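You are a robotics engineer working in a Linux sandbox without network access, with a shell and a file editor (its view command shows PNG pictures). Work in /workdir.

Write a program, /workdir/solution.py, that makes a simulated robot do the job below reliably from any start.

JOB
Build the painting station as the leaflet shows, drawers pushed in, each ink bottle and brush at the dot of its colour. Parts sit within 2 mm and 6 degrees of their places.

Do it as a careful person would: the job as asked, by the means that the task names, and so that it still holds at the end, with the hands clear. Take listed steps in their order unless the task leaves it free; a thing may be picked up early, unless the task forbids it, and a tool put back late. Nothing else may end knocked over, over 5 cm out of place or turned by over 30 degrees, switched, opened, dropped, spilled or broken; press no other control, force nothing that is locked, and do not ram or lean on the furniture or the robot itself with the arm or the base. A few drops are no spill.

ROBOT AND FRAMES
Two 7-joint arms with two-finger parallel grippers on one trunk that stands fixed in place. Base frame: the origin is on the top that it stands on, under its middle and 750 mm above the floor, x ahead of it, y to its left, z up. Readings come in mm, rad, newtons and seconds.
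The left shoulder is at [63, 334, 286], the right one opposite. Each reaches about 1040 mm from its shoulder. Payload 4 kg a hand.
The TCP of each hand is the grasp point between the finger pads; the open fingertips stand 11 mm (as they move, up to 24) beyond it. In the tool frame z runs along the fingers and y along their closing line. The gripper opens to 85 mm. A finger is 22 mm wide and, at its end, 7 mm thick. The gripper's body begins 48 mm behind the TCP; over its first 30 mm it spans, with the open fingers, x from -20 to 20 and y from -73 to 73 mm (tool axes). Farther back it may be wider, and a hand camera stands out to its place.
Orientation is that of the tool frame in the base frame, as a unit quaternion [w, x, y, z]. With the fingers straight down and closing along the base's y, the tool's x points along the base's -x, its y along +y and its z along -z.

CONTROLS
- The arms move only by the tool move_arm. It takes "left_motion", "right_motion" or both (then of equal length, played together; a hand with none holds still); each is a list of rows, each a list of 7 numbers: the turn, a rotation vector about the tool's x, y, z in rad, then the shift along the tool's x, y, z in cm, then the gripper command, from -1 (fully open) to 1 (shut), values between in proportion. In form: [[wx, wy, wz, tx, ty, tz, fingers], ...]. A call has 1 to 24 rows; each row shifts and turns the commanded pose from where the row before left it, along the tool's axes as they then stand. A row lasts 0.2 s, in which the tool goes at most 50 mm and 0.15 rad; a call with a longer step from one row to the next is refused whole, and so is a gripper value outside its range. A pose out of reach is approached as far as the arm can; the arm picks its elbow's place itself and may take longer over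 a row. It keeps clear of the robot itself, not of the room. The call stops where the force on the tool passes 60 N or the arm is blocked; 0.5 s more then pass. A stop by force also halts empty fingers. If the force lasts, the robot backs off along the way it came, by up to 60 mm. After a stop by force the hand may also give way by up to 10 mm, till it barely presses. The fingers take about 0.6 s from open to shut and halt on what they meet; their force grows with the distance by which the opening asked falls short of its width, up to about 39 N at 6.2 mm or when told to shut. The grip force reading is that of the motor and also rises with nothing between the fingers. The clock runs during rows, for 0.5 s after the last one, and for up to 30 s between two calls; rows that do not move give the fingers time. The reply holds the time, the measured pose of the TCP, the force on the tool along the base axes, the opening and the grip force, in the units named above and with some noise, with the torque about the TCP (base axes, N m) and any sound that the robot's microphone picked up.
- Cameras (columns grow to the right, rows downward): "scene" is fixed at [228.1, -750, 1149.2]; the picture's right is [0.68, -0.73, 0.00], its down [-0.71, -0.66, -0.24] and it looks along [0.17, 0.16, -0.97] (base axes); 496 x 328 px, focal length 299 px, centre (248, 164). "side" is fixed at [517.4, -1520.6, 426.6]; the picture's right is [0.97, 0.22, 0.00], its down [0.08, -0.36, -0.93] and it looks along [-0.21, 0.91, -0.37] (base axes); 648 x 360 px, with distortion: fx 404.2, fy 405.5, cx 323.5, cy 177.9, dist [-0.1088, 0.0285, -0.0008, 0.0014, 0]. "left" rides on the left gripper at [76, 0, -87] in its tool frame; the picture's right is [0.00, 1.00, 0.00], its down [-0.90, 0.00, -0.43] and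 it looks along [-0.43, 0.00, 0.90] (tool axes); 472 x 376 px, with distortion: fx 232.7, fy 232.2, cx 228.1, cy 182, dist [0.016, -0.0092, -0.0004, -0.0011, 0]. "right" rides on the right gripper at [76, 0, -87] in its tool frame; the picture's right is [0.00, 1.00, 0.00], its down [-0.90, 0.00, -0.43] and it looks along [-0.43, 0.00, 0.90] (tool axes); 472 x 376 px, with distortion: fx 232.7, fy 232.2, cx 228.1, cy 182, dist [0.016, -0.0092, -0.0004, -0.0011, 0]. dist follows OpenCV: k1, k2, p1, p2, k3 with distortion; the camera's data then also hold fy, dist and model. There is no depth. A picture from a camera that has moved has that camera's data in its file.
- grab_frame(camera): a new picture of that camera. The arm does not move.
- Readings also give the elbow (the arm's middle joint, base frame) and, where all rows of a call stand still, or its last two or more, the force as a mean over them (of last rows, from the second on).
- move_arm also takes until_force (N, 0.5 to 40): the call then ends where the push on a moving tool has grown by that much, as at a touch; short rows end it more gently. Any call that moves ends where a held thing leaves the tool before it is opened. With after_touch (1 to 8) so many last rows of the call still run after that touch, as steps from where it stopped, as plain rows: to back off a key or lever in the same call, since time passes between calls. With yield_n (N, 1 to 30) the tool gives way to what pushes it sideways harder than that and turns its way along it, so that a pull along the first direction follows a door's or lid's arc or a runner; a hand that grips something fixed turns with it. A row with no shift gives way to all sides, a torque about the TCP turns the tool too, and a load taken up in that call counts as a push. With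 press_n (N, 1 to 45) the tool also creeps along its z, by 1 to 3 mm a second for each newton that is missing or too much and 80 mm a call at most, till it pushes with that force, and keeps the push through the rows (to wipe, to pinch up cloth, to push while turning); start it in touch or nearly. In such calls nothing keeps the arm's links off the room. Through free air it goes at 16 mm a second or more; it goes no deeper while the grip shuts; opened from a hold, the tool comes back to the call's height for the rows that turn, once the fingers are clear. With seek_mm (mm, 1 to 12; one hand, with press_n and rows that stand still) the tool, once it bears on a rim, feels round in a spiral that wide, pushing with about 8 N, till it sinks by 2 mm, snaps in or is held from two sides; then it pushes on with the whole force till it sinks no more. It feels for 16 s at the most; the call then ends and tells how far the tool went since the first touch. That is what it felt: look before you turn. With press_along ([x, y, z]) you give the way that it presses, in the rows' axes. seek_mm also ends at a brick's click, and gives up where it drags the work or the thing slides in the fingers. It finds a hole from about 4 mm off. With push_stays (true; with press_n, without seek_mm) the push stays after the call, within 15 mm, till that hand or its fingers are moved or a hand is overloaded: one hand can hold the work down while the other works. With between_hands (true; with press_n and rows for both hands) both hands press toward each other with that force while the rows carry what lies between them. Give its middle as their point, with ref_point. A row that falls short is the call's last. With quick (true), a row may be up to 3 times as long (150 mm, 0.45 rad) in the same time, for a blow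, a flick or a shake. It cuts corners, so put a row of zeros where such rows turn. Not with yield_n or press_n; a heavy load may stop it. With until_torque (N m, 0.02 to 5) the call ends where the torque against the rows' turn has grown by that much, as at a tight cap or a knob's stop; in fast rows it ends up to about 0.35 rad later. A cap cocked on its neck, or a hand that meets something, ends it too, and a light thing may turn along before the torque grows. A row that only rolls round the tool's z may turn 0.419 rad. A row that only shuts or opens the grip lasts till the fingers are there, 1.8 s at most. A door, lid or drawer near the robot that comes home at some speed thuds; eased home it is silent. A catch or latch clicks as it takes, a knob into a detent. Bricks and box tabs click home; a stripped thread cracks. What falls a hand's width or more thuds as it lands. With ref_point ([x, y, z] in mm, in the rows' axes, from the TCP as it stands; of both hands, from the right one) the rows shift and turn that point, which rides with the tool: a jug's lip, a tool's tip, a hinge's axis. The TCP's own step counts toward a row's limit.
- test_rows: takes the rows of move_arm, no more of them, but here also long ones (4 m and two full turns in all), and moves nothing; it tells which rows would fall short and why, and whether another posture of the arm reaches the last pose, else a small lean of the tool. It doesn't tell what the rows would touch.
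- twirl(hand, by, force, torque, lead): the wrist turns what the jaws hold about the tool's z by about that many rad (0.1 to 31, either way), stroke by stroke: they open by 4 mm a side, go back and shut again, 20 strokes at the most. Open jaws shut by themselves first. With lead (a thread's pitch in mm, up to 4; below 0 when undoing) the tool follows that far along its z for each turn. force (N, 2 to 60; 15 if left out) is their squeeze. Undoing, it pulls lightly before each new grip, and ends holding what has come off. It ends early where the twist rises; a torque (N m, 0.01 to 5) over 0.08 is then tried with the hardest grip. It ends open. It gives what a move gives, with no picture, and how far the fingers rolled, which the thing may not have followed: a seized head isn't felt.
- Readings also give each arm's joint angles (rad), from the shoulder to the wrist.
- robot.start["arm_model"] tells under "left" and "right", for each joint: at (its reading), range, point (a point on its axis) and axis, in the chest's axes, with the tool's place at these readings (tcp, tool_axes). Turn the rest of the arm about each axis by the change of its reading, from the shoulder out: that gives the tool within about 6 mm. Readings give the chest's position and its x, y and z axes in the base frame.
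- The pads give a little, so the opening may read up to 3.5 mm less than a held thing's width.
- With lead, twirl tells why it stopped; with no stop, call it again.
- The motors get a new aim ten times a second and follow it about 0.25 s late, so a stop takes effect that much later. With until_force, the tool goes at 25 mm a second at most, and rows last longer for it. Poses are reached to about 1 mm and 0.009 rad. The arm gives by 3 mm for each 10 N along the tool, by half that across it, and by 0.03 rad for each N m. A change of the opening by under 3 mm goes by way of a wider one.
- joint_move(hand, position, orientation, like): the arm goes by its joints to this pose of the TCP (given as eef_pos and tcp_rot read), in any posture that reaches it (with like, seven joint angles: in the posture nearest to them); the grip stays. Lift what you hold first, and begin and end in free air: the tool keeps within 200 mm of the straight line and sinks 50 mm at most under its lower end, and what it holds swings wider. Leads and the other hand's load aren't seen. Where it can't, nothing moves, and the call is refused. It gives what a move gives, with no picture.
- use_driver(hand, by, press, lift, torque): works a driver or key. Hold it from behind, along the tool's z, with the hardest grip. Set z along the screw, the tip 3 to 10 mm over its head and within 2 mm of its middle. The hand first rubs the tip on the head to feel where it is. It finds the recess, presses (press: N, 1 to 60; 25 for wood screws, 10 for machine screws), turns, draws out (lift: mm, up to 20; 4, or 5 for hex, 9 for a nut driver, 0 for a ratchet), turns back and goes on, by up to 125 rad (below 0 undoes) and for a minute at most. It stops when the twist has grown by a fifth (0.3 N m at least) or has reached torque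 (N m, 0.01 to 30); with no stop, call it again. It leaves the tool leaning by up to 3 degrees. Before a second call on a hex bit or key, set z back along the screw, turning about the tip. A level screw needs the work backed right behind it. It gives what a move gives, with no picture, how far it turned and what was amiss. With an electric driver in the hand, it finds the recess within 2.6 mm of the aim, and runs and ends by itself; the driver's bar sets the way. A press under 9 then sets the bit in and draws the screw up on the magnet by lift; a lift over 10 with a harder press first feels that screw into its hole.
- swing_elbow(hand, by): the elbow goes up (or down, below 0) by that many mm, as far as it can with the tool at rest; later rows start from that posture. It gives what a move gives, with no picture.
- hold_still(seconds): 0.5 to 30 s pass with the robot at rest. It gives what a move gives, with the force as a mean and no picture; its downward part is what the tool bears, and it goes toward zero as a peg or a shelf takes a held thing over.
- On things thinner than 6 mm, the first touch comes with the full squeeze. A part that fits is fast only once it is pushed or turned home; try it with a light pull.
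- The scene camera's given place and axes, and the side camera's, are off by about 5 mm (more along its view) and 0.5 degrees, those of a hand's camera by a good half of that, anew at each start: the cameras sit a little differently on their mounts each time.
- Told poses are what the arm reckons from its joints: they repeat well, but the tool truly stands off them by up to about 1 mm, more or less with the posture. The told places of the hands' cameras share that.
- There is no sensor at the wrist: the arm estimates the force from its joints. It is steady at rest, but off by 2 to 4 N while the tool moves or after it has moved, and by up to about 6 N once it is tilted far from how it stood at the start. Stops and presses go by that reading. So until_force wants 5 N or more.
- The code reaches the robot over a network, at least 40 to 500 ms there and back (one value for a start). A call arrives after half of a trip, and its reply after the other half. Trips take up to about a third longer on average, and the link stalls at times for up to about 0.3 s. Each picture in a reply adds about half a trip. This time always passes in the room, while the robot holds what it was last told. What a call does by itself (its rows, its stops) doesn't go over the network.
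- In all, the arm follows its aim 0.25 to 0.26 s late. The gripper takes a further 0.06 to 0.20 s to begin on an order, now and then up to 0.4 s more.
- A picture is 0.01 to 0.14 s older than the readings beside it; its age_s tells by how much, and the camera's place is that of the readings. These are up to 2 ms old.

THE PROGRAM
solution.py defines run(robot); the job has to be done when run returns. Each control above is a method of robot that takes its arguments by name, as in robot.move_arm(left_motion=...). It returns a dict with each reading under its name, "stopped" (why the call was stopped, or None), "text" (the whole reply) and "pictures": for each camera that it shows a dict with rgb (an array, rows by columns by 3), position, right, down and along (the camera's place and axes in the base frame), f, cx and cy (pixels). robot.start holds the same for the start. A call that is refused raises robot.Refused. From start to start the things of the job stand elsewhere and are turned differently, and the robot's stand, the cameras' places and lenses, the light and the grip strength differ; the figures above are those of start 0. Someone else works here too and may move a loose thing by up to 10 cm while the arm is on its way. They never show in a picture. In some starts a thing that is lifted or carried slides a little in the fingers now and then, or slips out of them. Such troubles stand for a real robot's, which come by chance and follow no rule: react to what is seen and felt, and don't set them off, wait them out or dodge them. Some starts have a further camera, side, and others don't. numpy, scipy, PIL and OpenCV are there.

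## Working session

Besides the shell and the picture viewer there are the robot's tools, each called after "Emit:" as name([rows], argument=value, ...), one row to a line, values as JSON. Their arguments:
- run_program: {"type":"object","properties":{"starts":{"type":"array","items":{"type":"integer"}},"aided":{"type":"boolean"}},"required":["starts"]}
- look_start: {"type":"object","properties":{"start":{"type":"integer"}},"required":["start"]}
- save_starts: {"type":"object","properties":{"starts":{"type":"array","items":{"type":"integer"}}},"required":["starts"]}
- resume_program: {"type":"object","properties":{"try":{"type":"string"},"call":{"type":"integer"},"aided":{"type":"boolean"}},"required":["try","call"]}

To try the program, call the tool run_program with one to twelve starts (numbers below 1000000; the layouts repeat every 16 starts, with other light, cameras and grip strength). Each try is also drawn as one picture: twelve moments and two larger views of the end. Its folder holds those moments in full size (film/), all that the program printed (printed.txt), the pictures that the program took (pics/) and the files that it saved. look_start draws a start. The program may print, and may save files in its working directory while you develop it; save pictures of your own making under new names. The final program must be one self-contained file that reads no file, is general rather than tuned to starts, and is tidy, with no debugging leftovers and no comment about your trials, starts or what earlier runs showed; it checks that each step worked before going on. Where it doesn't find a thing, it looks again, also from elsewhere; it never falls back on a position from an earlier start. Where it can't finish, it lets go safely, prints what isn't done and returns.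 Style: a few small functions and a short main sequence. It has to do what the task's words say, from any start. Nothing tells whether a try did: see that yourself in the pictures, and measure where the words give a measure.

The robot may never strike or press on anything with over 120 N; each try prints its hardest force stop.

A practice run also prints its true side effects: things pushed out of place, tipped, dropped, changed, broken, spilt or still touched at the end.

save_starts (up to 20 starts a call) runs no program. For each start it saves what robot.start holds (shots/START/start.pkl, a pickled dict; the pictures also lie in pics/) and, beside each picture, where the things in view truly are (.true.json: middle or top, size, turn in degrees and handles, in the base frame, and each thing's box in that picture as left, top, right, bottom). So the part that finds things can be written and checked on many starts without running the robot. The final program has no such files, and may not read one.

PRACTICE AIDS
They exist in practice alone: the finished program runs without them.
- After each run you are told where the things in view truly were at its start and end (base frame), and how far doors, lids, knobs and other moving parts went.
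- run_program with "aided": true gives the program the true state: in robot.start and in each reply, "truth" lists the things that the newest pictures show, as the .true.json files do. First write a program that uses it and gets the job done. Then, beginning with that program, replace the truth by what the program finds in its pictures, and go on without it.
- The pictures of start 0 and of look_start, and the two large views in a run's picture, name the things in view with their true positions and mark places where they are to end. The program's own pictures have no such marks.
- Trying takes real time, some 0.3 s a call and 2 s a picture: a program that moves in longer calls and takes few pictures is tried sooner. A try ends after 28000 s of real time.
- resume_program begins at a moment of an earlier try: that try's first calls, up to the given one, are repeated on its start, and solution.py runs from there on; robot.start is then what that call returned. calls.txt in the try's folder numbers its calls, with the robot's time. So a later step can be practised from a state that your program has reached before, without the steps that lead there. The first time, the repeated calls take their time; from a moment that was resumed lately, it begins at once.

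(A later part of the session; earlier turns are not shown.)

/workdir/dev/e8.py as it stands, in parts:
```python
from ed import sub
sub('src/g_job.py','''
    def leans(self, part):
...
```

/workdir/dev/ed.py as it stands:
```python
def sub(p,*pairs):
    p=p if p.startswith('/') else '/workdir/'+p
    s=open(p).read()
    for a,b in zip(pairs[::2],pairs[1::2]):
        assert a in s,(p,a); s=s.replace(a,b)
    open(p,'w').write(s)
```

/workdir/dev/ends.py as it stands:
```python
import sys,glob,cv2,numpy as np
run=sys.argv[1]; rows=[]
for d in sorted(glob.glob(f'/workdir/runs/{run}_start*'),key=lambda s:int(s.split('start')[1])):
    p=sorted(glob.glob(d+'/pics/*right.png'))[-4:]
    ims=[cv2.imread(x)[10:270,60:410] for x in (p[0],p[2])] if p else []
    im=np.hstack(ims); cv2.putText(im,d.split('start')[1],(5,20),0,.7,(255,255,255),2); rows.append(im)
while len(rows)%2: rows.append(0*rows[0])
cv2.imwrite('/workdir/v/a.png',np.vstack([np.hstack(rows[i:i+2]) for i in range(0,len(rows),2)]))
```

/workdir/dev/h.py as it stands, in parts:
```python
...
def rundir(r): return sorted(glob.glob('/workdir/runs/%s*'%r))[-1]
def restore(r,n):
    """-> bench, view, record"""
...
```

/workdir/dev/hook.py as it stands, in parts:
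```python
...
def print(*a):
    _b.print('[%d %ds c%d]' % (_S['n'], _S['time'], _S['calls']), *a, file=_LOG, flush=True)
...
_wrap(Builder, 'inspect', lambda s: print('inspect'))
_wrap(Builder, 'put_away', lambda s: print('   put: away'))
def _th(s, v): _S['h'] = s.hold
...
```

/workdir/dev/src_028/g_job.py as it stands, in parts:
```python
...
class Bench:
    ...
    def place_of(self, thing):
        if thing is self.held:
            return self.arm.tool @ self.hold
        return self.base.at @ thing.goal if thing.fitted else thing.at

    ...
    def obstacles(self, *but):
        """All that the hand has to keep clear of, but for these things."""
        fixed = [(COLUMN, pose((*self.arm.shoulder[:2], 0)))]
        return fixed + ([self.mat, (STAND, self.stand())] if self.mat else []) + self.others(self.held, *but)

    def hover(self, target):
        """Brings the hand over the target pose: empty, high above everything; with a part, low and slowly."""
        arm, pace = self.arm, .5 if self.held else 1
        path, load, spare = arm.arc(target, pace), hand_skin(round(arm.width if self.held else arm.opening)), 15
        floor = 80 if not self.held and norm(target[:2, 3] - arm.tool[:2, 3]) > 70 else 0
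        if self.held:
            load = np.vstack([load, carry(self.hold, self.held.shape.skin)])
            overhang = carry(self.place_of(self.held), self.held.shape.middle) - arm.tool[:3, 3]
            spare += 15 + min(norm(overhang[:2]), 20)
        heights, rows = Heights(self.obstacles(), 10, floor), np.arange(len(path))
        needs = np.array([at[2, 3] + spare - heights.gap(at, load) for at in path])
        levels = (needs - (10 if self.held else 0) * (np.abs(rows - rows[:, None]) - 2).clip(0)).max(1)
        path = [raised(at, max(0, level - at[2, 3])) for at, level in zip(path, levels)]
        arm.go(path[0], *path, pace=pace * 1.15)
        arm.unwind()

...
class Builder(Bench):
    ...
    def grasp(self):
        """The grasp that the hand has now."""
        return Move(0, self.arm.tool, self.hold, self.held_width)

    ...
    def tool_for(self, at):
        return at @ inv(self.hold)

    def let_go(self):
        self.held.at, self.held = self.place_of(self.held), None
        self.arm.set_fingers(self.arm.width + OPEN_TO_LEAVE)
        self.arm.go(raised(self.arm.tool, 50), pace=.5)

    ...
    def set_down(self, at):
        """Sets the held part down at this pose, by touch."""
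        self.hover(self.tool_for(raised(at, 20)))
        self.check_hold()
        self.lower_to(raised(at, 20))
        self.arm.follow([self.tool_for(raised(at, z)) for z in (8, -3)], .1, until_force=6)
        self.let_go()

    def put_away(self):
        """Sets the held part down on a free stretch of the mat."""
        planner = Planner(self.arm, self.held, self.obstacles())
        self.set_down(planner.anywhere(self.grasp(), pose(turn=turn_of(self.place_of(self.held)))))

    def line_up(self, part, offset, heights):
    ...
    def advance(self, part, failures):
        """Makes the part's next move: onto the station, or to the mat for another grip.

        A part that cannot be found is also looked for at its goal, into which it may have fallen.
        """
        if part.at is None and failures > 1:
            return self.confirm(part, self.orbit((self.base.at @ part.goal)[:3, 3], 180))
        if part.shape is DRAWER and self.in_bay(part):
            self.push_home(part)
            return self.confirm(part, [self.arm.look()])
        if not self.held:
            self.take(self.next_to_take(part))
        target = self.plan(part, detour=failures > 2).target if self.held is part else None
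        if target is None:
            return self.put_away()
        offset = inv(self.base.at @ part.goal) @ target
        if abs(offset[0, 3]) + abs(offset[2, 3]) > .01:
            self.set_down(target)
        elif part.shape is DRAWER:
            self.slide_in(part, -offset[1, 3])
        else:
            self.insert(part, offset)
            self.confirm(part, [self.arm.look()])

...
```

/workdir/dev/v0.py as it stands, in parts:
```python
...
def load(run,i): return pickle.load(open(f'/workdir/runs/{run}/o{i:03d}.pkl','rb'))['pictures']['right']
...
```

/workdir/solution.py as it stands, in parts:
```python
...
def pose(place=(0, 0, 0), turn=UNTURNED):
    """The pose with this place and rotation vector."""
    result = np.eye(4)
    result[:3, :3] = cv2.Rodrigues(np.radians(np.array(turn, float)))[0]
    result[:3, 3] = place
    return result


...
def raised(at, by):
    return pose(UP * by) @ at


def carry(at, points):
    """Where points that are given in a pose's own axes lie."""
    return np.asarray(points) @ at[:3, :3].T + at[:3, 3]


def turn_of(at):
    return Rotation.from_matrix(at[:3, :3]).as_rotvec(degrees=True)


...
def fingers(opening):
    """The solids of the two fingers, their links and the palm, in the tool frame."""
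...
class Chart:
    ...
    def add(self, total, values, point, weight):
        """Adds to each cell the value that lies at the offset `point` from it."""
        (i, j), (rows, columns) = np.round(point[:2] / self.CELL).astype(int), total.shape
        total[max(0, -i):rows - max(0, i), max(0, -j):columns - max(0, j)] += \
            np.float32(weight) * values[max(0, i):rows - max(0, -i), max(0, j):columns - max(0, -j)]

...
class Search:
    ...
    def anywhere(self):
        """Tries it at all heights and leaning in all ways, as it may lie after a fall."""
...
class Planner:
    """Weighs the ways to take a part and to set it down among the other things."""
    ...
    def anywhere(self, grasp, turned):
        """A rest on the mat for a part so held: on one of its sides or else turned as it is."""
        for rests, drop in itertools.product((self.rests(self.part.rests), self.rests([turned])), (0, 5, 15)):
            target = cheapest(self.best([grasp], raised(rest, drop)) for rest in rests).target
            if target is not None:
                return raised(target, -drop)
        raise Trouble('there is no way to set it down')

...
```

Emit:
run_program(starts=[88,128,129,130,131,132,133,134,135,136,137])

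```text
start 88: the program ran to its end; ended at 721 s after 337 calls; force stops 0; side effects: none; picture: runs/029_start88/film.png
truly, at the start (base frame, mm): station base middle [255.0, -654.0, 21.0], turned -61.0 degrees; station upright middle [195.0, -930.0, 40.0], turned 90.0 degrees; station upright middle [195.0, -885.0, 40.0], turned 90.0 degrees; station upright middle [195.0, -840.0, 40.0], turned 90.0 degrees; bottle deck middle [430.0, -660.0, 15.0], turned 90.0 degrees; little drawer middle [336.0, -957.0, 24.0], turned -27.0 degrees; little drawer middle [321.0, -846.0, 24.0], turned -143.0 degrees; rail post middle [270.0, -460.0, 43.0], turned 90.0 degrees; rail post middle [270.0, -400.0, 43.0], turned 90.0 degrees; brush rail middle [452.0, -461.0, 14.0], turned -12.0 degrees; water pot middle [434.0, -369.0, 29.0], turned 63.0 degrees; yellow ink bottle middle [496.0, -741.0, 36.0], turned 64.0 degrees; orange ink bottle middle [342.0, -265.0, 36.0], turned 21.0 degrees; purple ink bottle middle [450.0, -909.0, 45.0], turned -62.0 degrees; teal ink bottle middle [498.0, -854.0, 36.0], turned 121.0 degrees; red mop brush middle [185.0, -371.0, 94.0], turned 90.0 degrees
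truly, at the end (base frame, mm): station base middle [255.0, -654.0, 21.0], turned -61.0 degrees; station upright middle [216.0, -548.0, 40.0], turned 119.0 degrees; station upright middle [244.0, -599.0, 40.0], turned 119.0 degrees; station upright middle [272.0, -650.0, 40.0], turned 119.0 degrees; bottle deck middle [244.0, -599.0, 62.0], turned -61.0 degrees; little drawer middle [224.0, -577.0, 40.0], turned -61.0 degrees; little drawer middle [252.0, -627.0, 40.0], turned -61.0 degrees; rail post middle [296.0, -666.0, 47.0], turned 43.0 degrees; rail post middle [337.0, -740.0, 47.0], turned -20.0 degrees; brush rail middle [316.0, -703.0, 74.0], turned -61.0 degrees; water pot middle [271.0, -727.0, 39.0], turned -39.0 degrees; yellow ink bottle middle [228.0, -562.0, 96.0], turned 49.0 degrees; orange ink bottle middle [240.0, -582.0, 96.0], turned 10.0 degrees; purple ink bottle middle [257.0, -612.0, 96.0], turned -58.0 degrees; teal ink bottle middle [268.0, -634.0, 96.0], turned 106.0 degrees; red mop brush middle [309.0, -688.0, 99.0], turned 101.0 degrees

start 128: the program ran to its end; ended at 887 s after 373 calls; force stops 0; side effects: none; picture: runs/029_start128/film.png
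truly, at the start (base frame, mm): station base middle [246.0, -572.0, 21.0], turned 106.0 degrees; station upright middle [195.0, -880.0, 40.0], turned 90.0 degrees; station upright middle [195.0, -835.0, 40.0], turned 90.0 degrees; station upright middle [195.0, -790.0, 40.0], turned 90.0 degrees; bottle deck middle [426.0, -574.0, 15.0], turned -16.0 degrees; little drawer middle [237.0, -1042.0, 15.0], turned -69.0 degrees; little drawer middle [290.0, -789.0, 24.0], turned 88.0 degrees; rail post middle [270.0, -410.0, 43.0], turned 90.0 degrees; rail post middle [270.0, -350.0, 43.0], turned 90.0 degrees; brush rail middle [391.0, -416.0, 14.0], turned 69.0 degrees; water pot middle [340.0, -277.0, 29.0], turned 159.0 degrees; yellow ink bottle middle [462.0, -779.0, 45.0], turned 147.0 degrees; orange ink bottle middle [400.0, -319.0, 45.0], turned -35.0 degrees; purple ink bottle middle [465.0, -998.0, 10.0], turned 175.0 degrees; teal ink bottle middle [495.0, -821.0, 36.0], turned 137.0 degrees; red mop brush middle [185.0, -321.0, 94.0], turned 90.0 degrees
truly, at the end (base frame, mm): station base middle [246.0, -572.0, 21.0], turned 106.0 degrees; station upright middle [245.0, -629.0, 40.0], turned 106.0 degrees; station upright middle [261.0, -684.0, 40.0], turned 106.0 degrees; station upright middle [230.0, -573.0, 40.0], turned 106.0 degrees; bottle deck middle [246.0, -629.0, 62.0], turned 106.0 degrees; little drawer middle [243.0, -599.0, 40.0], turned 106.0 degrees; little drawer middle [259.0, -655.0, 40.0], turned 106.0 degrees; rail post middle [209.0, -551.0, 47.0], turned 28.0 degrees; rail post middle [186.0, -471.0, 47.0], turned 64.0 degrees; brush rail middle [198.0, -511.0, 74.0], turned 106.0 degrees; water pot middle [248.0, -497.0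, 39.0], turned -165.0 degrees; yellow ink bottle middle [252.0, -670.0, 96.0], turned -124.0 degrees; orange ink bottle middle [246.0, -647.0, 96.0], turned 164.0 degrees; purple ink bottle middle [236.0, -614.0, 96.0], turned 106.0 degrees; teal ink bottle middle [230.0, -591.0, 96.0], turned -109.0 degrees; red mop brush middle [202.0, -527.0, 99.0], turned 107.0 degrees

start 129: the program ran to its end; ended at 639 s after 339 calls; force stops 0; side effects: none; picture: runs/029_start129/film.png
truly, at the start (base frame, mm): station base middle [275.0, -600.0, 21.0], turned 90.0 degrees; station upright middle [195.0, -880.0, 40.0], turned 90.0 degrees; station upright middle [195.0, -835.0, 40.0], turned 90.0 degrees; station upright middle [195.0, -790.0, 40.0], turned 90.0 degrees; bottle deck middle [409.0, -627.0, 15.0], turned -121.0 degrees; little drawer middle [301.0, -990.0, 15.0], turned 85.0 degrees; little drawer middle [305.0, -789.0, 24.0], turned -74.0 degrees; rail post middle [270.0, -410.0, 43.0], turned 90.0 degrees; rail post middle [270.0, -350.0, 43.0], turned 90.0 degrees; brush rail middle [381.0, -415.0, 14.0], turned 18.0 degrees; water pot middle [207.0, -256.0, 29.0], turned -12.0 degrees; yellow ink bottle middle [423.0, -808.0, 45.0], turned 175.0 degrees; orange ink bottle middle [399.0, -305.0, 45.0], turned -9.0 degrees; purple ink bottle middle [379.0, -912.0, 45.0], turned -50.0 degrees; teal ink bottle middle [451.0, -875.0, 45.0], turned -131.0 degrees; red mop brush middle [185.0, -321.0, 94.0], turned 90.0 degrees
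truly, at the end (base frame, mm): station base middle [275.0, -600.0, 21.0], turned 90.0 degrees; station upright middle [259.0, -654.0, 40.0], turned 90.0 degrees; station upright middle [259.0, -712.0, 40.0], turned 90.0 degrees; station upright middle [259.0, -596.0, 40.0], turned 90.0 degrees; bottle deck middle [258.0, -655.0, 62.0], turned 90.0 degrees; little drawer middle [265.0, -625.0, 40.0], turned 90.0 degrees; little drawer middle [265.0, -684.0, 40.0], turned 90.0 degrees; rail post middle [245.0, -570.0, 47.0], turned -169.0 degrees; rail post middle [245.0, -487.0, 47.0], turned 38.0 degrees; brush rail middle [245.0, -529.0, 74.0], turned 90.0 degrees; water pot middle [297.0, -529.0, 39.0], turned -68.0 degrees; yellow ink bottle middle [254.0, -696.0, 96.0], turned -139.0 degrees; orange ink bottle middle [254.0, -672.0, 96.0], turned 7.0 degrees; purple ink bottle middle [253.0, -637.0, 96.0], turned -28.0 degrees; teal ink bottle middle [253.0, -613.0, 96.0], turned -101.0 degrees; red mop brush middle [245.0, -545.0, 99.0], turned -72.0 degrees

start 130: the program ran to its end; ended at 742 s after 311 calls; force stops 0; side effects: station ink orange is still touched; picture: runs/029_start130/film.png
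truly, at the start (base frame, mm): station base middle [325.0, -600.0, 21.0], turned 90.0 degrees; station upright middle [245.0, -880.0, 40.0], turned 90.0 degrees; station upright middle [245.0, -835.0, 40.0], turned 90.0 degrees; station upright middle [245.0, -790.0, 40.0], turned 90.0 degrees; bottle deck middle [475.0, -632.0, 15.0], turned -43.0 degrees; little drawer middle [412.0, -942.0, 24.0], turned 123.0 degrees; little drawer middle [376.0, -814.0, 24.0], turned -66.0 degrees; rail post middle [320.0, -410.0, 43.0], turned 90.0 degrees; rail post middle [320.0, -350.0, 43.0], turned 90.0 degrees; brush rail middle [275.0, -231.0, 13.0], turned 71.0 degrees; water pot middle [370.0, -377.0, 29.0], turned 69.0 degrees; yellow ink bottle middle [447.0, -814.0, 45.0], turned 108.0 degrees; orange ink bottle middle [476.0, -353.0, 45.0], turned -134.0 degrees; purple ink bottle middle [358.0, -1035.0, 36.0], turned -28.0 degrees; teal ink bottle middle [546.0, -849.0, 36.0], turned 99.0 degrees; red mop brush middle [235.0, -321.0, 94.0], turned 90.0 degrees
truly, at the end (base frame, mm): station base middle [325.0, -600.0, 21.0], turned 90.0 degrees; station upright middle [309.0, -654.0, 40.0], turned 90.0 degrees; station upright middle [309.0, -712.0, 40.0], turned 90.0 degrees; station upright middle [309.0, -596.0, 40.0], turned 90.0 degrees; bottle deck middle [308.0, -655.0, 62.0], turned 90.0 degrees; little drawer middle [315.0, -626.0, 40.0], turned 90.0 degrees; little drawer middle [315.0, -684.0, 40.0], turned 90.0 degrees; rail post middle [295.0, -570.0, 47.0], turned 177.0 degrees; rail post middle [295.0, -486.0, 47.0], turned 84.0 degrees; brush rail middle [295.0, -528.0, 74.0], turned 90.0 degrees; water pot middle [347.0, -528.0, 39.0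], turned 178.0 degrees; yellow ink bottle middle [303.0, -696.0, 96.0], turned -138.0 degrees; orange ink bottle middle [456.0, -544.0, 64.0], turned 129.0 degrees; purple ink bottle middle [358.0, -1035.0, 36.0], turned -28.0 degrees; teal ink bottle middle [546.0, -849.0, 36.0], turned 99.0 degrees; red mop brush middle [235.0, -321.0, 94.0], turned 90.0 degrees
drawer: it has shifted in the fingers
orange bottle: it has shifted in the fingers
orange bottle: it has shifted in the fingers
orange bottle: it has shifted in the fingers
orange bottle: it has shifted in the fingers
orange bottle: it has shifted in the fingers
orange bottle: it has shifted in the fingers
orange bottle: it has shifted in the fingers
orange bottle: it met something on the way down
Stopped: the orange bottle could not be fitted. Not done: orange bottle, purple bottle, teal bottle, red brush, blue brush.

start 131: the program ran to its end; ended at 629 s after 338 calls; force stops 0; side effects: none; picture: runs/029_start131/film.png
truly, at the start (base frame, mm): station base middle [326.0, -587.0, 21.0], turned 91.0 degrees; station upright middle [249.0, -868.0, 40.0], turned 91.0 degrees; station upright middle [249.0, -823.0, 40.0], turned 91.0 degrees; station upright middle [248.0, -778.0, 40.0], turned 91.0 degrees; bottle deck middle [481.0, -595.0, 15.0], turned 91.0 degrees; little drawer middle [365.0, -927.0, 24.0], turned 161.0 degrees; little drawer middle [333.0, -765.0, 24.0], turned -4.0 degrees; rail post middle [319.0, -397.0, 43.0], turned 91.0 degrees; rail post middle [318.0, -337.0, 43.0], turned 91.0 degrees; brush rail middle [449.0, -460.0, 14.0], turned 124.0 degrees; water pot middle [499.0, -231.0, 29.0], turned 48.0 degrees; yellow ink bottle middle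 [465.0, -710.0, 45.0], turned 89.0 degrees; orange ink bottle middle [426.0, -241.0, 45.0], turned -59.0 degrees; purple ink bottle middle [490.0, -918.0, 45.0], turned -84.0 degrees; teal ink bottle middle [439.0, -782.0, 45.0], turned -72.0 degrees; red mop brush middle [233.0, -309.0, 94.0], turned 91.0 degrees
truly, at the end (base frame, mm): station base middle [326.0, -587.0, 21.0], turned 91.0 degrees; station upright middle [310.0, -583.0, 40.0], turned -89.0 degrees; station upright middle [311.0, -699.0, 40.0], turned 91.0 degrees; station upright middle [311.0, -641.0, 40.0], turned 91.0 degrees; bottle deck middle [311.0, -641.0, 62.0], turned 91.0 degrees; little drawer middle [317.0, -612.0, 40.0], turned 91.0 degrees; little drawer middle [318.0, -671.0, 40.0], turned 91.0 degrees; rail post middle [295.0, -473.0, 47.0], turned 81.0 degrees; rail post middle [296.0, -557.0, 47.0], turned 134.0 degrees; brush rail middle [296.0, -516.0, 74.0], turned 91.0 degrees; water pot middle [347.0, -515.0, 39.0], turned 100.0 degrees; yellow ink bottle middle [306.0, -682.0, 96.0], turned -171.0 degrees; orange ink bottle middle [306.0, -659.0, 96.0], turned -101.0 degrees; purple ink bottle middle [305.0, -624.0, 96.0], turned -81.0 degrees; teal ink bottle middle [305.0, -600.0, 96.0], turned -75.0 degrees; red mop brush middle [295.0, -531.0, 99.0], turned 101.0 degrees

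start 132: the program ran to its end; ended at 706 s after 350 calls; force stops 0; side effects: none; picture: runs/029_start132/film.png
truly, at the start (base frame, mm): station base middle [277.0, -580.0, 21.0], turned 91.0 degrees; station upright middle [202.0, -861.0, 40.0], turned 91.0 degrees; station upright middle [201.0, -816.0, 40.0], turned 91.0 degrees; station upright middle [200.0, -771.0, 40.0], turned 91.0 degrees; bottle deck middle [453.0, -586.0, 15.0], turned -98.0 degrees; little drawer middle [304.0, -900.0, 24.0], turned 9.0 degrees; little drawer middle [305.0, -792.0, 24.0], turned 58.0 degrees; rail post middle [269.0, -390.0, 43.0], turned 91.0 degrees; rail post middle [268.0, -330.0, 43.0], turned 91.0 degrees; brush rail middle [457.0, -204.0, 12.0], turned 51.0 degrees; water pot middle [366.0, -244.0, 29.0], turned -132.0 degrees; yellow ink bottle middle [449.0, -751.0, 45.0], turned 115.0 degrees; orange ink bottle middle [389.0, -302.0, 45.0], turned 50.0 degrees; purple ink bottle middle [240.0, -1008.0, 36.0], turned -9.0 degrees; teal ink bottle middle [465.0, -826.0, 45.0], turned -88.0 degrees; red mop brush middle [183.0, -302.0, 94.0], turned 91.0 degrees
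truly, at the end (base frame, mm): station base middle [277.0, -580.0, 21.0], turned 91.0 degrees; station upright middle [263.0, -692.0, 40.0], turned 91.0 degrees; station upright middle [262.0, -634.0, 40.0], turned 91.0 degrees; station upright middle [261.0, -576.0, 40.0], turned 91.0 degrees; bottle deck middle [262.0, -635.0, 62.0], turned 91.0 degrees; little drawer middle [268.0, -606.0, 40.0], turned 91.0 degrees; little drawer middle [269.0, -663.0, 40.0], turned 91.0 degrees; rail post middle [246.0, -467.0, 47.0], turned 81.0 degrees; rail post middle [247.0, -551.0, 47.0], turned 176.0 degrees; brush rail middle [246.0, -509.0, 74.0], turned 91.0 degrees; water pot middle [299.0, -508.0, 39.0], turned 113.0 degrees; yellow ink bottle middle [257.0, -676.0, 96.0], turned -66.0 degrees; orange ink bottle middle [257.0, -652.0, 96.0], turned -89.0 degrees; purple ink bottle middle [258.0, -618.0, 96.0], turned 22.0 degrees; teal ink bottle middle [257.0, -594.0, 96.0], turned -79.0 degrees; red mop brush middle [247.0, -525.0, 99.0], turned 122.0 degrees

start 133: the program ran to its end; ended at 796 s after 400 calls; force stops 0; side effects: none; picture: runs/029_start133/film.png
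truly, at the start (base frame, mm): station base middle [280.0, -590.0, 21.0], turned 90.0 degrees; station upright middle [202.0, -870.0, 40.0], turned 90.0 degrees; station upright middle [202.0, -825.0, 40.0], turned 90.0 degrees; station upright middle [201.0, -780.0, 40.0], turned 90.0 degrees; bottle deck middle [456.0, -575.0, 15.0], turned 68.0 degrees; little drawer middle [340.0, -979.0, 19.0], turned -71.0 degrees; little drawer middle [297.0, -777.0, 24.0], turned -1.0 degrees; rail post middle [274.0, -400.0, 43.0], turned 90.0 degrees; rail post middle [273.0, -340.0, 43.0], turned 90.0 degrees; brush rail middle [374.0, -491.0, 14.0], turned -90.0 degrees; water pot middle [350.0, -363.0, 29.0], turned 34.0 degrees; yellow ink bottle middle [415.0, -700.0, 45.0], turned -110.0 degrees; orange ink bottle middle [467.0, -313.0, 45.0], turned 87.0 degrees; purple ink bottle middle [424.0, -896.0, 45.0], turned -134.0 degrees; teal ink bottle middle [381.0, -770.0, 45.0], turned 128.0 degrees; red mop brush middle [188.0, -311.0, 94.0], turned 90.0 degrees
truly, at the end (base frame, mm): station base middle [280.0, -589.0, 21.0], turned 90.0 degrees; station upright middle [264.0, -644.0, 40.0], turned -90.0 degrees; station upright middle [264.0, -701.0, 40.0], turned 91.0 degrees; station upright middle [263.0, -585.0, 40.0], turned 91.0 degrees; bottle deck middle [264.0, -644.0, 62.0], turned 91.0 degrees; little drawer middle [270.0, -615.0, 40.0], turned 90.0 degrees; little drawer middle [271.0, -673.0, 40.0], turned 90.0 degrees; rail post middle [249.0, -476.0, 47.0], turned 75.0 degrees; rail post middle [249.0, -559.0, 47.0], turned 173.0 degrees; brush rail middle [249.0, -517.0, 74.0], turned 91.0 degrees; water pot middle [302.0, -517.0, 39.0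], turned -50.0 degrees; yellow ink bottle middle [259.0, -685.0, 96.0], turned -146.0 degrees; orange ink bottle middle [259.0, -661.0, 96.0], turned 132.0 degrees; purple ink bottle middle [259.0, -627.0, 96.0], turned -124.0 degrees; teal ink bottle middle [258.0, -603.0, 96.0], turned 145.0 degrees; red mop brush middle [250.0, -534.0, 99.0], turned 120.0 degrees
upright: the arm was stopped (stopped in row 15 (right hand): the held thing left the tool; the commanded pose is now the measured one)
upright: it did not go in
upright: it has shifted in the fingers

start 134: the program ran to its end; ended at 731 s after 345 calls; force stops 0; side effects: none; picture: runs/029_start134/film.png
truly, at the start (base frame, mm): station base middle [233.0, -648.0, 21.0], turned 66.0 degrees; station upright middle [191.0, -910.0, 40.0], turned 89.0 degrees; station upright middle [192.0, -865.0, 40.0], turned 89.0 degrees; station upright middle [192.0, -820.0, 40.0], turned 89.0 degrees; bottle deck middle [432.0, -726.0, 15.0], turned -2.0 degrees; little drawer middle [283.0, -908.0, 24.0], turned -149.0 degrees; little drawer middle [310.0, -827.0, 24.0], turned 89.0 degrees; rail post middle [274.0, -441.0, 43.0], turned 89.0 degrees; rail post middle [276.0, -381.0, 43.0], turned 89.0 degrees; brush rail middle [362.0, -422.0, 14.0], turned 163.0 degrees; water pot middle [199.0, -300.0, 29.0], turned -173.0 degrees; yellow ink bottle middle [470.0, -821.0, 45.0], turned -50.0 degrees; orange ink bottle middle [431.0, -280.0, 45.0], turned -108.0 degrees; purple ink bottle middle [390.0, -906.0, 45.0], turned 79.0 degrees; teal ink bottle middle [446.0, -871.0, 45.0], turned 44.0 degrees; red mop brush middle [191.0, -350.0, 94.0], turned 89.0 degrees
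truly, at the end (base frame, mm): station base middle [233.0, -648.0, 21.0], turned 66.0 degrees; station upright middle [196.0, -691.0, 40.0], turned -114.0 degrees; station upright middle [173.0, -745.0, 40.0], turned -114.0 degrees; station upright middle [220.0, -638.0, 40.0], turned -114.0 degrees; bottle deck middle [197.0, -691.0, 62.0], turned 66.0 degrees; little drawer middle [191.0, -720.0, 40.0], turned 66.0 degrees; little drawer middle [214.0, -667.0, 40.0], turned 66.0 degrees; rail post middle [217.0, -609.0, 47.0], turned 160.0 degrees; rail post middle [251.0, -532.0, 47.0], turned -6.0 degrees; brush rail middle [234.0, -570.0, 74.0], turned 66.0 degrees; water pot middle [282.0, -591.0, 39.0], turned 115.0 degrees; yellow ink bottle middle [176.0, -727.0, 96.0], turned -96.0 degrees; orange ink bottle middle [185.0, -705.0, 96.0], turned 87.0 degrees; purple ink bottle middle [200.0, -674.0, 96.0], turned -128.0 degrees; teal ink bottle middle [209.0, -652.0, 96.0], turned 56.0 degrees; red mop brush middle [229.0, -585.0, 99.0], turned -88.0 degrees

start 135: the program ran to its end; ended at 808 s after 373 calls; force stops 0; side effects: none; picture: runs/029_start135/film.png
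truly, at the start (base frame, mm): station base middle [199.0, -627.0, 21.0], turned -94.0 degrees; station upright middle [195.0, -880.0, 40.0], turned 90.0 degrees; station upright middle [195.0, -835.0, 40.0], turned 90.0 degrees; station upright middle [195.0, -790.0, 40.0], turned 90.0 degrees; bottle deck middle [392.0, -641.0, 15.0], turned 89.0 degrees; little drawer middle [359.0, -948.0, 24.0], turned 161.0 degrees; little drawer middle [329.0, -785.0, 24.0], turned -29.0 degrees; rail post middle [270.0, -410.0, 43.0], turned 90.0 degrees; rail post middle [270.0, -350.0, 43.0], turned 90.0 degrees; brush rail middle [469.0, -441.0, 14.0], turned 109.0 degrees; water pot middle [363.0, -488.0, 29.0], turned 12.0 degrees; yellow ink bottle middle [479.0, -710.0, 45.0], turned 130.0 degrees; orange ink bottle middle [482.0, -278.0, 45.0], turned -34.0 degrees; purple ink bottle middle [496.0, -845.0, 36.0], turned -138.0 degrees; teal ink bottle middle [400.0, -808.0, 45.0], turned 49.0 degrees; red mop brush middle [185.0, -321.0, 94.0], turned 90.0 degrees
truly, at the end (base frame, mm): station base middle [197.0, -624.0, 21.0], turned -93.0 degrees; station upright middle [220.0, -513.0, 40.0], turned 87.0 degrees; station upright middle [217.0, -571.0, 40.0], turned 87.0 degrees; station upright middle [213.0, -629.0, 40.0], turned 87.0 degrees; bottle deck middle [217.0, -571.0, 62.0], turned -93.0 degrees; little drawer middle [212.0, -542.0, 40.0], turned -93.0 degrees; little drawer middle [208.0, -599.0, 40.0], turned -93.0 degrees; rail post middle [220.0, -739.0, 47.0], turned -57.0 degrees; rail post middle [225.0, -656.0, 47.0], turned -8.0 degrees; brush rail middle [223.0, -698.0, 74.0], turned -94.0 degrees; water pot middle [172.0, -694.0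, 39.0], turned 75.0 degrees; yellow ink bottle middle [225.0, -531.0, 96.0], turned -9.0 degrees; orange ink bottle middle [224.0, -555.0, 96.0], turned 132.0 degrees; purple ink bottle middle [221.0, -588.0, 96.0], turned -169.0 degrees; teal ink bottle middle [220.0, -613.0, 96.0], turned 53.0 degrees; red mop brush middle [223.0, -682.0, 99.0], turned -113.0 degrees

start 136: the program ran to its end; ended at 946 s after 408 calls; force stops 0; side effects: none; picture: runs/029_start136/film.png
truly, at the start (base frame, mm): station base middle [255.0, -654.0, 21.0], turned -61.0 degrees; station upright middle [195.0, -930.0, 40.0], turned 90.0 degrees; station upright middle [195.0, -885.0, 40.0], turned 90.0 degrees; station upright middle [195.0, -840.0, 40.0], turned 90.0 degrees; bottle deck middle [430.0, -660.0, 15.0], turned 90.0 degrees; little drawer middle [335.0, -957.0, 24.0], turned -27.0 degrees; little drawer middle [321.0, -846.0, 24.0], turned -143.0 degrees; rail post middle [270.0, -460.0, 43.0], turned 90.0 degrees; rail post middle [270.0, -400.0, 43.0], turned 90.0 degrees; brush rail middle [452.0, -461.0, 14.0], turned -13.0 degrees; water pot middle [434.0, -369.0, 29.0], turned 63.0 degrees; yellow ink bottle middle [496.0, -741.0, 36.0], turned 64.0 degrees; orange ink bottle middle [342.0, -265.0, 36.0], turned 21.0 degrees; purple ink bottle middle [450.0, -909.0, 45.0], turned -62.0 degrees; teal ink bottle middle [498.0, -854.0, 36.0], turned 121.0 degrees; red mop brush middle [185.0, -371.0, 94.0], turned 90.0 degrees
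truly, at the end (base frame, mm): station base middle [255.0, -654.0, 21.0], turned -61.0 degrees; station upright middle [271.0, -650.0, 40.0], turned 119.0 degrees; station upright middle [215.0, -548.0, 40.0], turned 119.0 degrees; station upright middle [243.0, -599.0, 40.0], turned 119.0 degrees; bottle deck middle [243.0, -600.0, 62.0], turned -61.0 degrees; little drawer middle [252.0, -628.0, 40.0], turned -61.0 degrees; little drawer middle [224.0, -577.0, 40.0], turned -61.0 degrees; rail post middle [296.0, -666.0, 47.0], turned 78.0 degrees; rail post middle [336.0, -740.0, 47.0], turned -166.0 degrees; brush rail middle [317.0, -703.0, 74.0], turned -61.0 degrees; water pot middle [271.0, -728.0, 39.0], turned 116.0 degrees; yellow ink bottle middle [228.0, -562.0, 96.0], turned -58.0 degrees; orange ink bottle middle [240.0, -583.0, 96.0], turned -13.0 degrees; purple ink bottle middle [256.0, -612.0, 96.0], turned -55.0 degrees; teal ink bottle middle [268.0, -633.0, 96.0], turned 43.0 degrees; red mop brush middle [308.0, -689.0, 99.0], turned -91.0 degrees
deck: the arm was stopped (stopped in row 8 (right hand): the held thing left the tool; the commanded pose is now the measured one)
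drawer: it has shifted in the fingers

start 137: the program ran to its end; ended at 924 s after 436 calls; force stops 0; side effects: none; picture: runs/029_start137/film.png
truly, at the start (base frame, mm): station base middle [299.0, -539.0, 21.0], turned -89.0 degrees; station upright middle [197.0, -860.0, 40.0], turned 90.0 degrees; station upright middle [197.0, -815.0, 40.0], turned 90.0 degrees; station upright middle [197.0, -770.0, 40.0], turned 90.0 degrees; bottle deck middle [432.0, -590.0, 15.0], turned 90.0 degrees; little drawer middle [322.0, -952.0, 22.0], turned 142.0 degrees; little drawer middle [299.0, -813.0, 24.0], turned 119.0 degrees; rail post middle [272.0, -390.0, 43.0], turned 90.0 degrees; rail post middle [272.0, -330.0, 43.0], turned 90.0 degrees; brush rail middle [425.0, -362.0, 14.0], turned -76.0 degrees; water pot middle [438.0, -207.0, 25.0], turned -6.0 degrees; yellow ink bottle middle [470.0, -717.0, 45.0], turned 78.0 degrees; orange ink bottle middle [337.0, -318.0, 45.0], turned 9.0 degrees; purple ink bottle middle [391.0, -939.0, 45.0], turned -14.0 degrees; teal ink bottle middle [443.0, -786.0, 45.0], turned 129.0 degrees; red mop brush middle [187.0, -301.0, 94.0], turned 90.0 degrees
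truly, at the end (base frame, mm): station base middle [299.0, -539.0, 21.0], turned -89.0 degrees; station upright middle [316.0, -543.0, 40.0], turned 91.0 degrees; station upright middle [315.0, -485.0, 40.0], turned 90.0 degrees; station upright middle [315.0, -427.0, 40.0], turned 91.0 degrees; bottle deck middle [316.0, -485.0, 62.0], turned -89.0 degrees; little drawer middle [309.0, -514.0, 40.0], turned -90.0 degrees; little drawer middle [308.0, -456.0, 40.0], turned -90.0 degrees; rail post middle [329.0, -569.0, 47.0], turned 20.0 degrees; rail post middle [331.0, -653.0, 47.0], turned 34.0 degrees; brush rail middle [331.0, -610.0, 74.0], turned -89.0 degrees; water pot middle [278.0, -611.0, 39.0], turned 86.0 degrees; yellow ink bottle middle [321.0, -443.0, 96.0], turned -59.0 degrees; orange ink bottle middle [321.0, -468.0, 96.0], turned -147.0 degrees; purple ink bottle middle [321.0, -502.0, 96.0], turned 11.0 degrees; teal ink bottle middle [321.0, -526.0, 96.0], turned 113.0 degrees; red mop brush middle [330.0, -594.0, 99.0], turned -85.0 degrees
upright: it has shifted in the fingers
upright: it has shifted in the fingers
blue brush: it did not go in
blue brush: it did not go in
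```

```bash
cd /workdir; python dev/ends.py 029; python - <<'E'
import glob,cv2,numpy as np,os,json
p=sorted(glob.glob('/workdir/runs/029_start130/pics/*right.png'))[-24:]
ims=[]
for x in p:
    im=cv2.resize(cv2.imread(x)[60:340,90:370],None,fx=.9,fy=.9); j=json.load(open(x[:-3]+'json'))
    cv2.putText(im,os.path.basename(x)[:3]+' %d %d %d'%tuple(j['position']),(3,14),0,.45,(255,255,255),1,16); ims.append(im)
cv2.imwrite('/workdir/v/b.png',np.vstack([np.hstack(ims[k:k+6]) for k in range(0,24,6)]))
E
tail -62 runs/029_start130/calls.txt | cut -c1-110
```

```text
250 487.7 s move_arm
251 490.9 s move_arm
252 491.8 s move_arm
253 496.1 s joint_move
254 496.3 s grab_frame
255 504.6 s move_arm
256 505.9 s move_arm
257 511.4 s move_arm
258 516.8 s move_arm
259 520.0 s move_arm
260 520.8 s move_arm
261 523.7 s joint_move
262 523.8 s grab_frame
263 533.0 s move_arm
264 534.2 s move_arm
265 536.3 s move_arm
266 536.4 s grab_frame
267 545.1 s move_arm
268 546.3 s move_arm
269 571.3 s move_arm
270 571.4 s grab_frame
271 579.0 s move_arm
272 580.6 s move_arm
273 600.3 s move_arm
274 600.4 s grab_frame
275 608.0 s move_arm
276 609.6 s move_arm
277 635.8 s move_arm
278 641.2 s move_arm
279 644.4 s move_arm
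280 645.2 s move_arm
281 650.2 s joint_move
282 650.3 s grab_frame
283 652.2 s move_arm
284 653.8 s move_arm
285 678.7 s move_arm
286 684.1 s move_arm
287 685.9 s move_arm
288 686.8 s move_arm
289 690.8 s joint_move
290 691.0 s grab_frame
291 692.8 s move_arm
292 694.4 s move_arm
293 716.6 s move_arm
294 716.7 s grab_frame
295 719.3 s move_arm
296 720.5 s move_arm
297 722.1 s move_arm
298 723.3 s move_arm
299 724.9 s move_arm
300 726.8 s move_arm
301 726.9 s grab_frame
302 729.7 s move_arm
303 730.9 s move_arm
304 732.5 s move_arm
305 734.1 s move_arm
306 734.2 s grab_frame
307 736.9 s move_arm
308 738.1 s move_arm
309 739.7 s move_arm
310 741.4 s move_arm
311 741.5 s grab_frame
```

View /workdir/v/b.png

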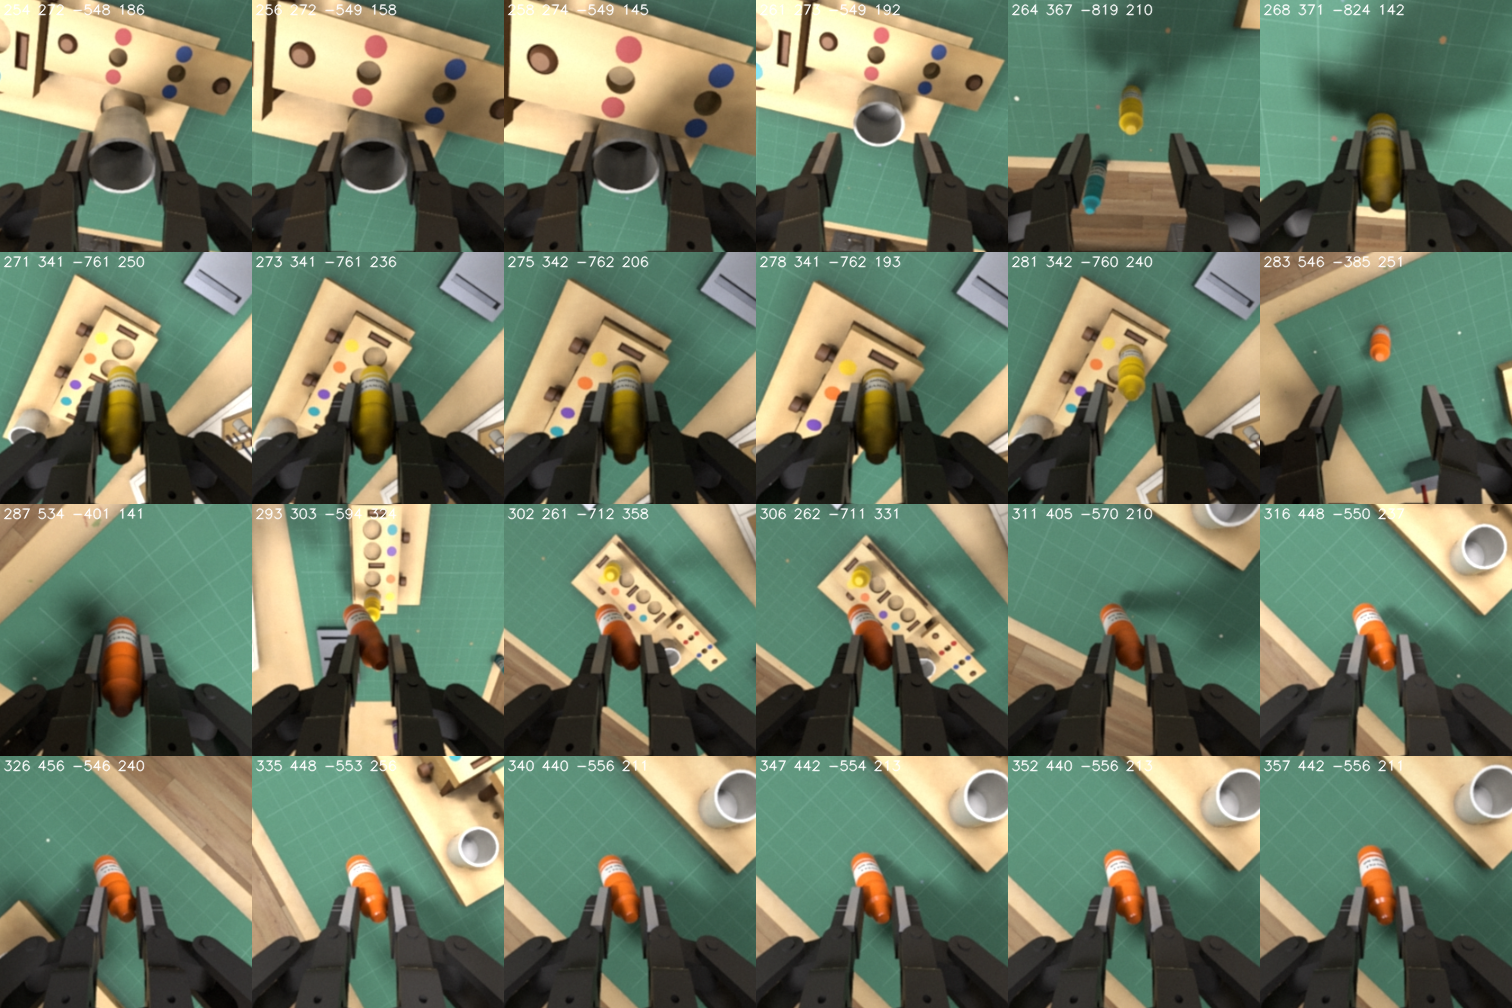

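View /workdir/v/a.png

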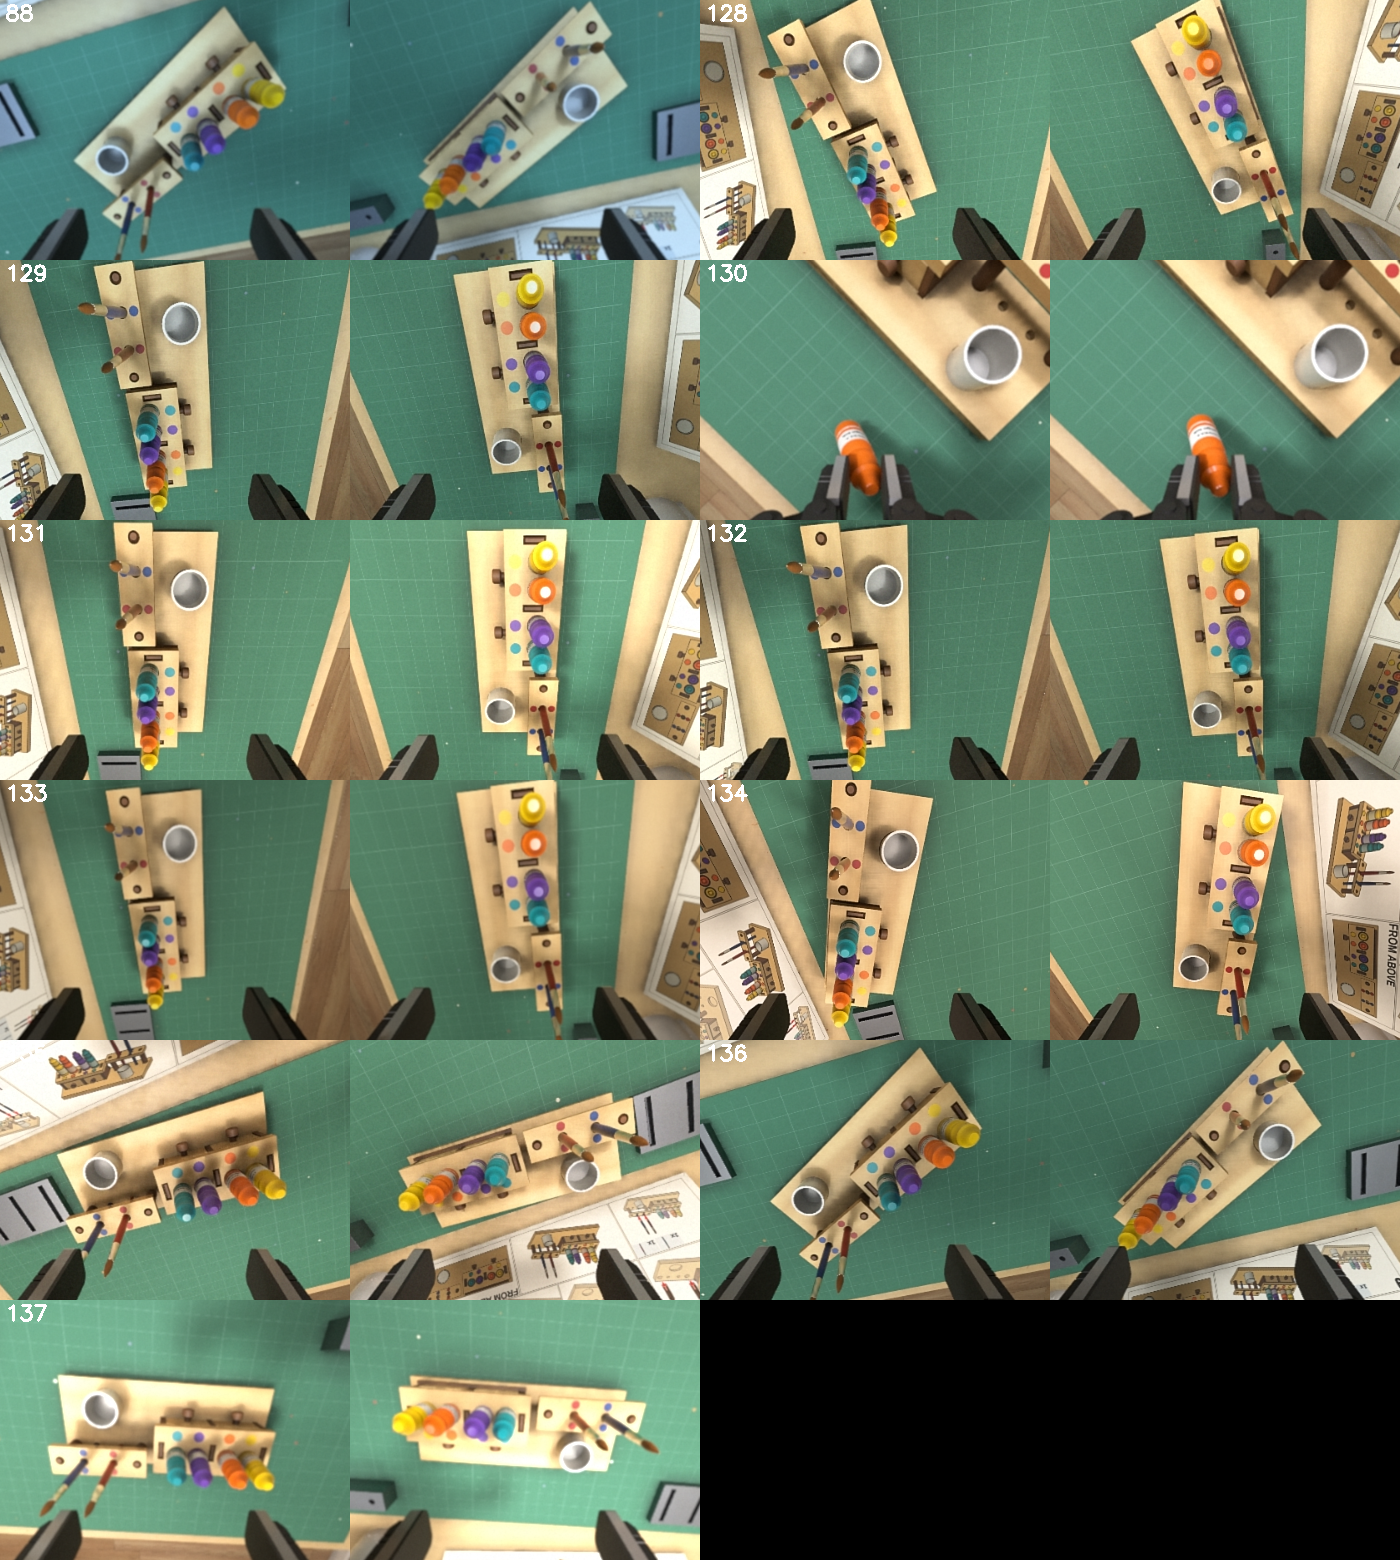

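```bash
cd /workdir; PYTHONPATH=dev python - <<'E'
from ed import sub
sub('src/g_job.py','''    def put_away(self):
        """Sets the held part down on a free stretch of the mat."""
        planner = Planner(self.arm, self.held, self.obstacles())
        self.set_down(planner.anywhere(self.grasp(), pose(turn=turn_of(self.place_of(self.held)))))
''','''    def put_away(self, blind=False):
        """Sets the held part down on a free stretch of the mat; blind, it goes by touch and not by the hold."""
        planner = Planner(self.arm, self.held, self.obstacles())
        rest = planner.anywhere(self.grasp(), pose(turn=turn_of(self.place_of(self.held))))
        if not blind:
            return self.set_down(rest)
        self.hover(self.tool_for(raised(rest, 45)))
        self.arm.follow([self.tool_for(raised(rest, -20))], .1, until_force=8)
        self.let_go()
''','''        A part that cannot be found is also looked for at its goal, into which it may have fallen.
        """
''','''        After repeated failures a lost part is looked for at its goal, into which it may have fallen,
        and a held one is put down, however it hangs in the fingers.
        """
        if self.held and failures > 3:
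            return self.put_away(blind=True)
''','''                if self.held:
                    self.put_away()
''','''                if self.held:
                    self.put_away(blind=True)
''')
E
sed -i "s/_wrap(Builder, 'put_away', lambda s: print/_wrap(Builder, 'put_away', lambda s, **k: print/" dev/hook.py
python dev/mk.py final; diff solution.py dev/final_028.py; cp -r src dev/src_030; cp solution.py dev/final_030.py; awk 'length>120' solution.py; ls runs/029_start131
cd dev; cat > t62.py <<'E'
# dry run of the blind set-down with a fake robot, from recorded states with a held part
from h import *
from h import _R
n=0
for run in ('022_start75','024_start113'):
    seen=set()
    for f in sorted(glob.glob(rundir(run)+'/v*.pkl')):
        d=pickle.load(open(f,'rb'))
        if d['state']['held'] is None or 'check_hold' not in d['tag'] or d['state']['held'] in seen or len(seen)>11: continue
        seen.add(d['state']['held']); b,v,d=restore(run,int(f[-7:-4])); log=[]
        if len(seen)%2: continue
        def follow(poses,pace=1,**o): b.arm.tool=poses[-1]; log.append((round(poses[-1][2,3]),o.get('until_force'))); return True
        b.arm.follow=follow; b.arm.unwind=lambda:None; p=b.held
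        try: b.advance(p,4); print(p.name,log,carry(p.at,p.shape.middle).round(),b.held)
        except Trouble as t: print(p.name,t)
E
timeout 60 python t62.py
```

```text
1532 lines
1370,1371c1370,1371
<     def put_away(self, blind=False):
<         """Sets the held part down on a free stretch of the mat; blind, it goes by touch and not by the hold."""
---
>     def put_away(self):
>         """Sets the held part down on a free stretch of the mat."""
1373,1378c1373
<         rest = planner.anywhere(self.grasp(), pose(turn=turn_of(self.place_of(self.held))))
<         if not blind:
<             return self.set_down(rest)
<         self.hover(self.tool_for(raised(rest, 45)))
<         self.arm.follow([self.tool_for(raised(rest, -20))], .1, until_force=8)
<         self.let_go()
---
>         self.set_down(planner.anywhere(self.grasp(), pose(turn=turn_of(self.place_of(self.held)))))
1445,1446c1440
<         After repeated failures a lost part is looked for at its goal, into which it may have fallen,
<         and a held one is put down, however it hangs in the fingers.
---
>         A part that cannot be found is also looked for at its goal, into which it may have fallen.
1448,1449d1441
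<         if self.held and failures > 3:
<             return self.put_away(blind=True)
1518c1510
<                     self.put_away(blind=True)
---
>                     self.put_away()
calls.txt
film
film.png
pics
printed.txt
solution.py
upright [(98, None), (33, 8), (33, None), (83, None)] [ 406. -544.   16.] None
deck [(81, None), (11, 8), (11, None), (61, None)] [ 404. -620.   -5.] None
drawer [(85, None), (20, 8), (20, None), (70, None)] [ 404. -620.    4.] None
post [(108, None), (43, 8), (43, None), (93, None)] [ 404. -620.   23.] None
water pot [(96, None), (31, 8), (31, None), (81, None)] [ 412. -610.    9.] None
orange bottle [(100, None), (35, 8), (35, None), (85, None)] [ 404. -620.   25.] None
upright [(97, None), (32, 8), (32, None), (82, None)] [ 424. -490.   16.] None
deck [(82, None), (12, 8), (12, None), (62, None)] [ 410. -612.   -5.] None
drawer [(87, None), (22, 8), (22, None), (72, None)] [ 410. -612.    4.] None
post [(108, None), (43, 8), (43, None), (93, None)] [ 412. -610.   23.] None
water pot [(94, None), (29, 8), (29, None), (79, None)] [ 412. -610.    9.] None
orange bottle [(100, None), (35, 8), (35, None), (85, None)] [ 412. -610.   25.] None
```

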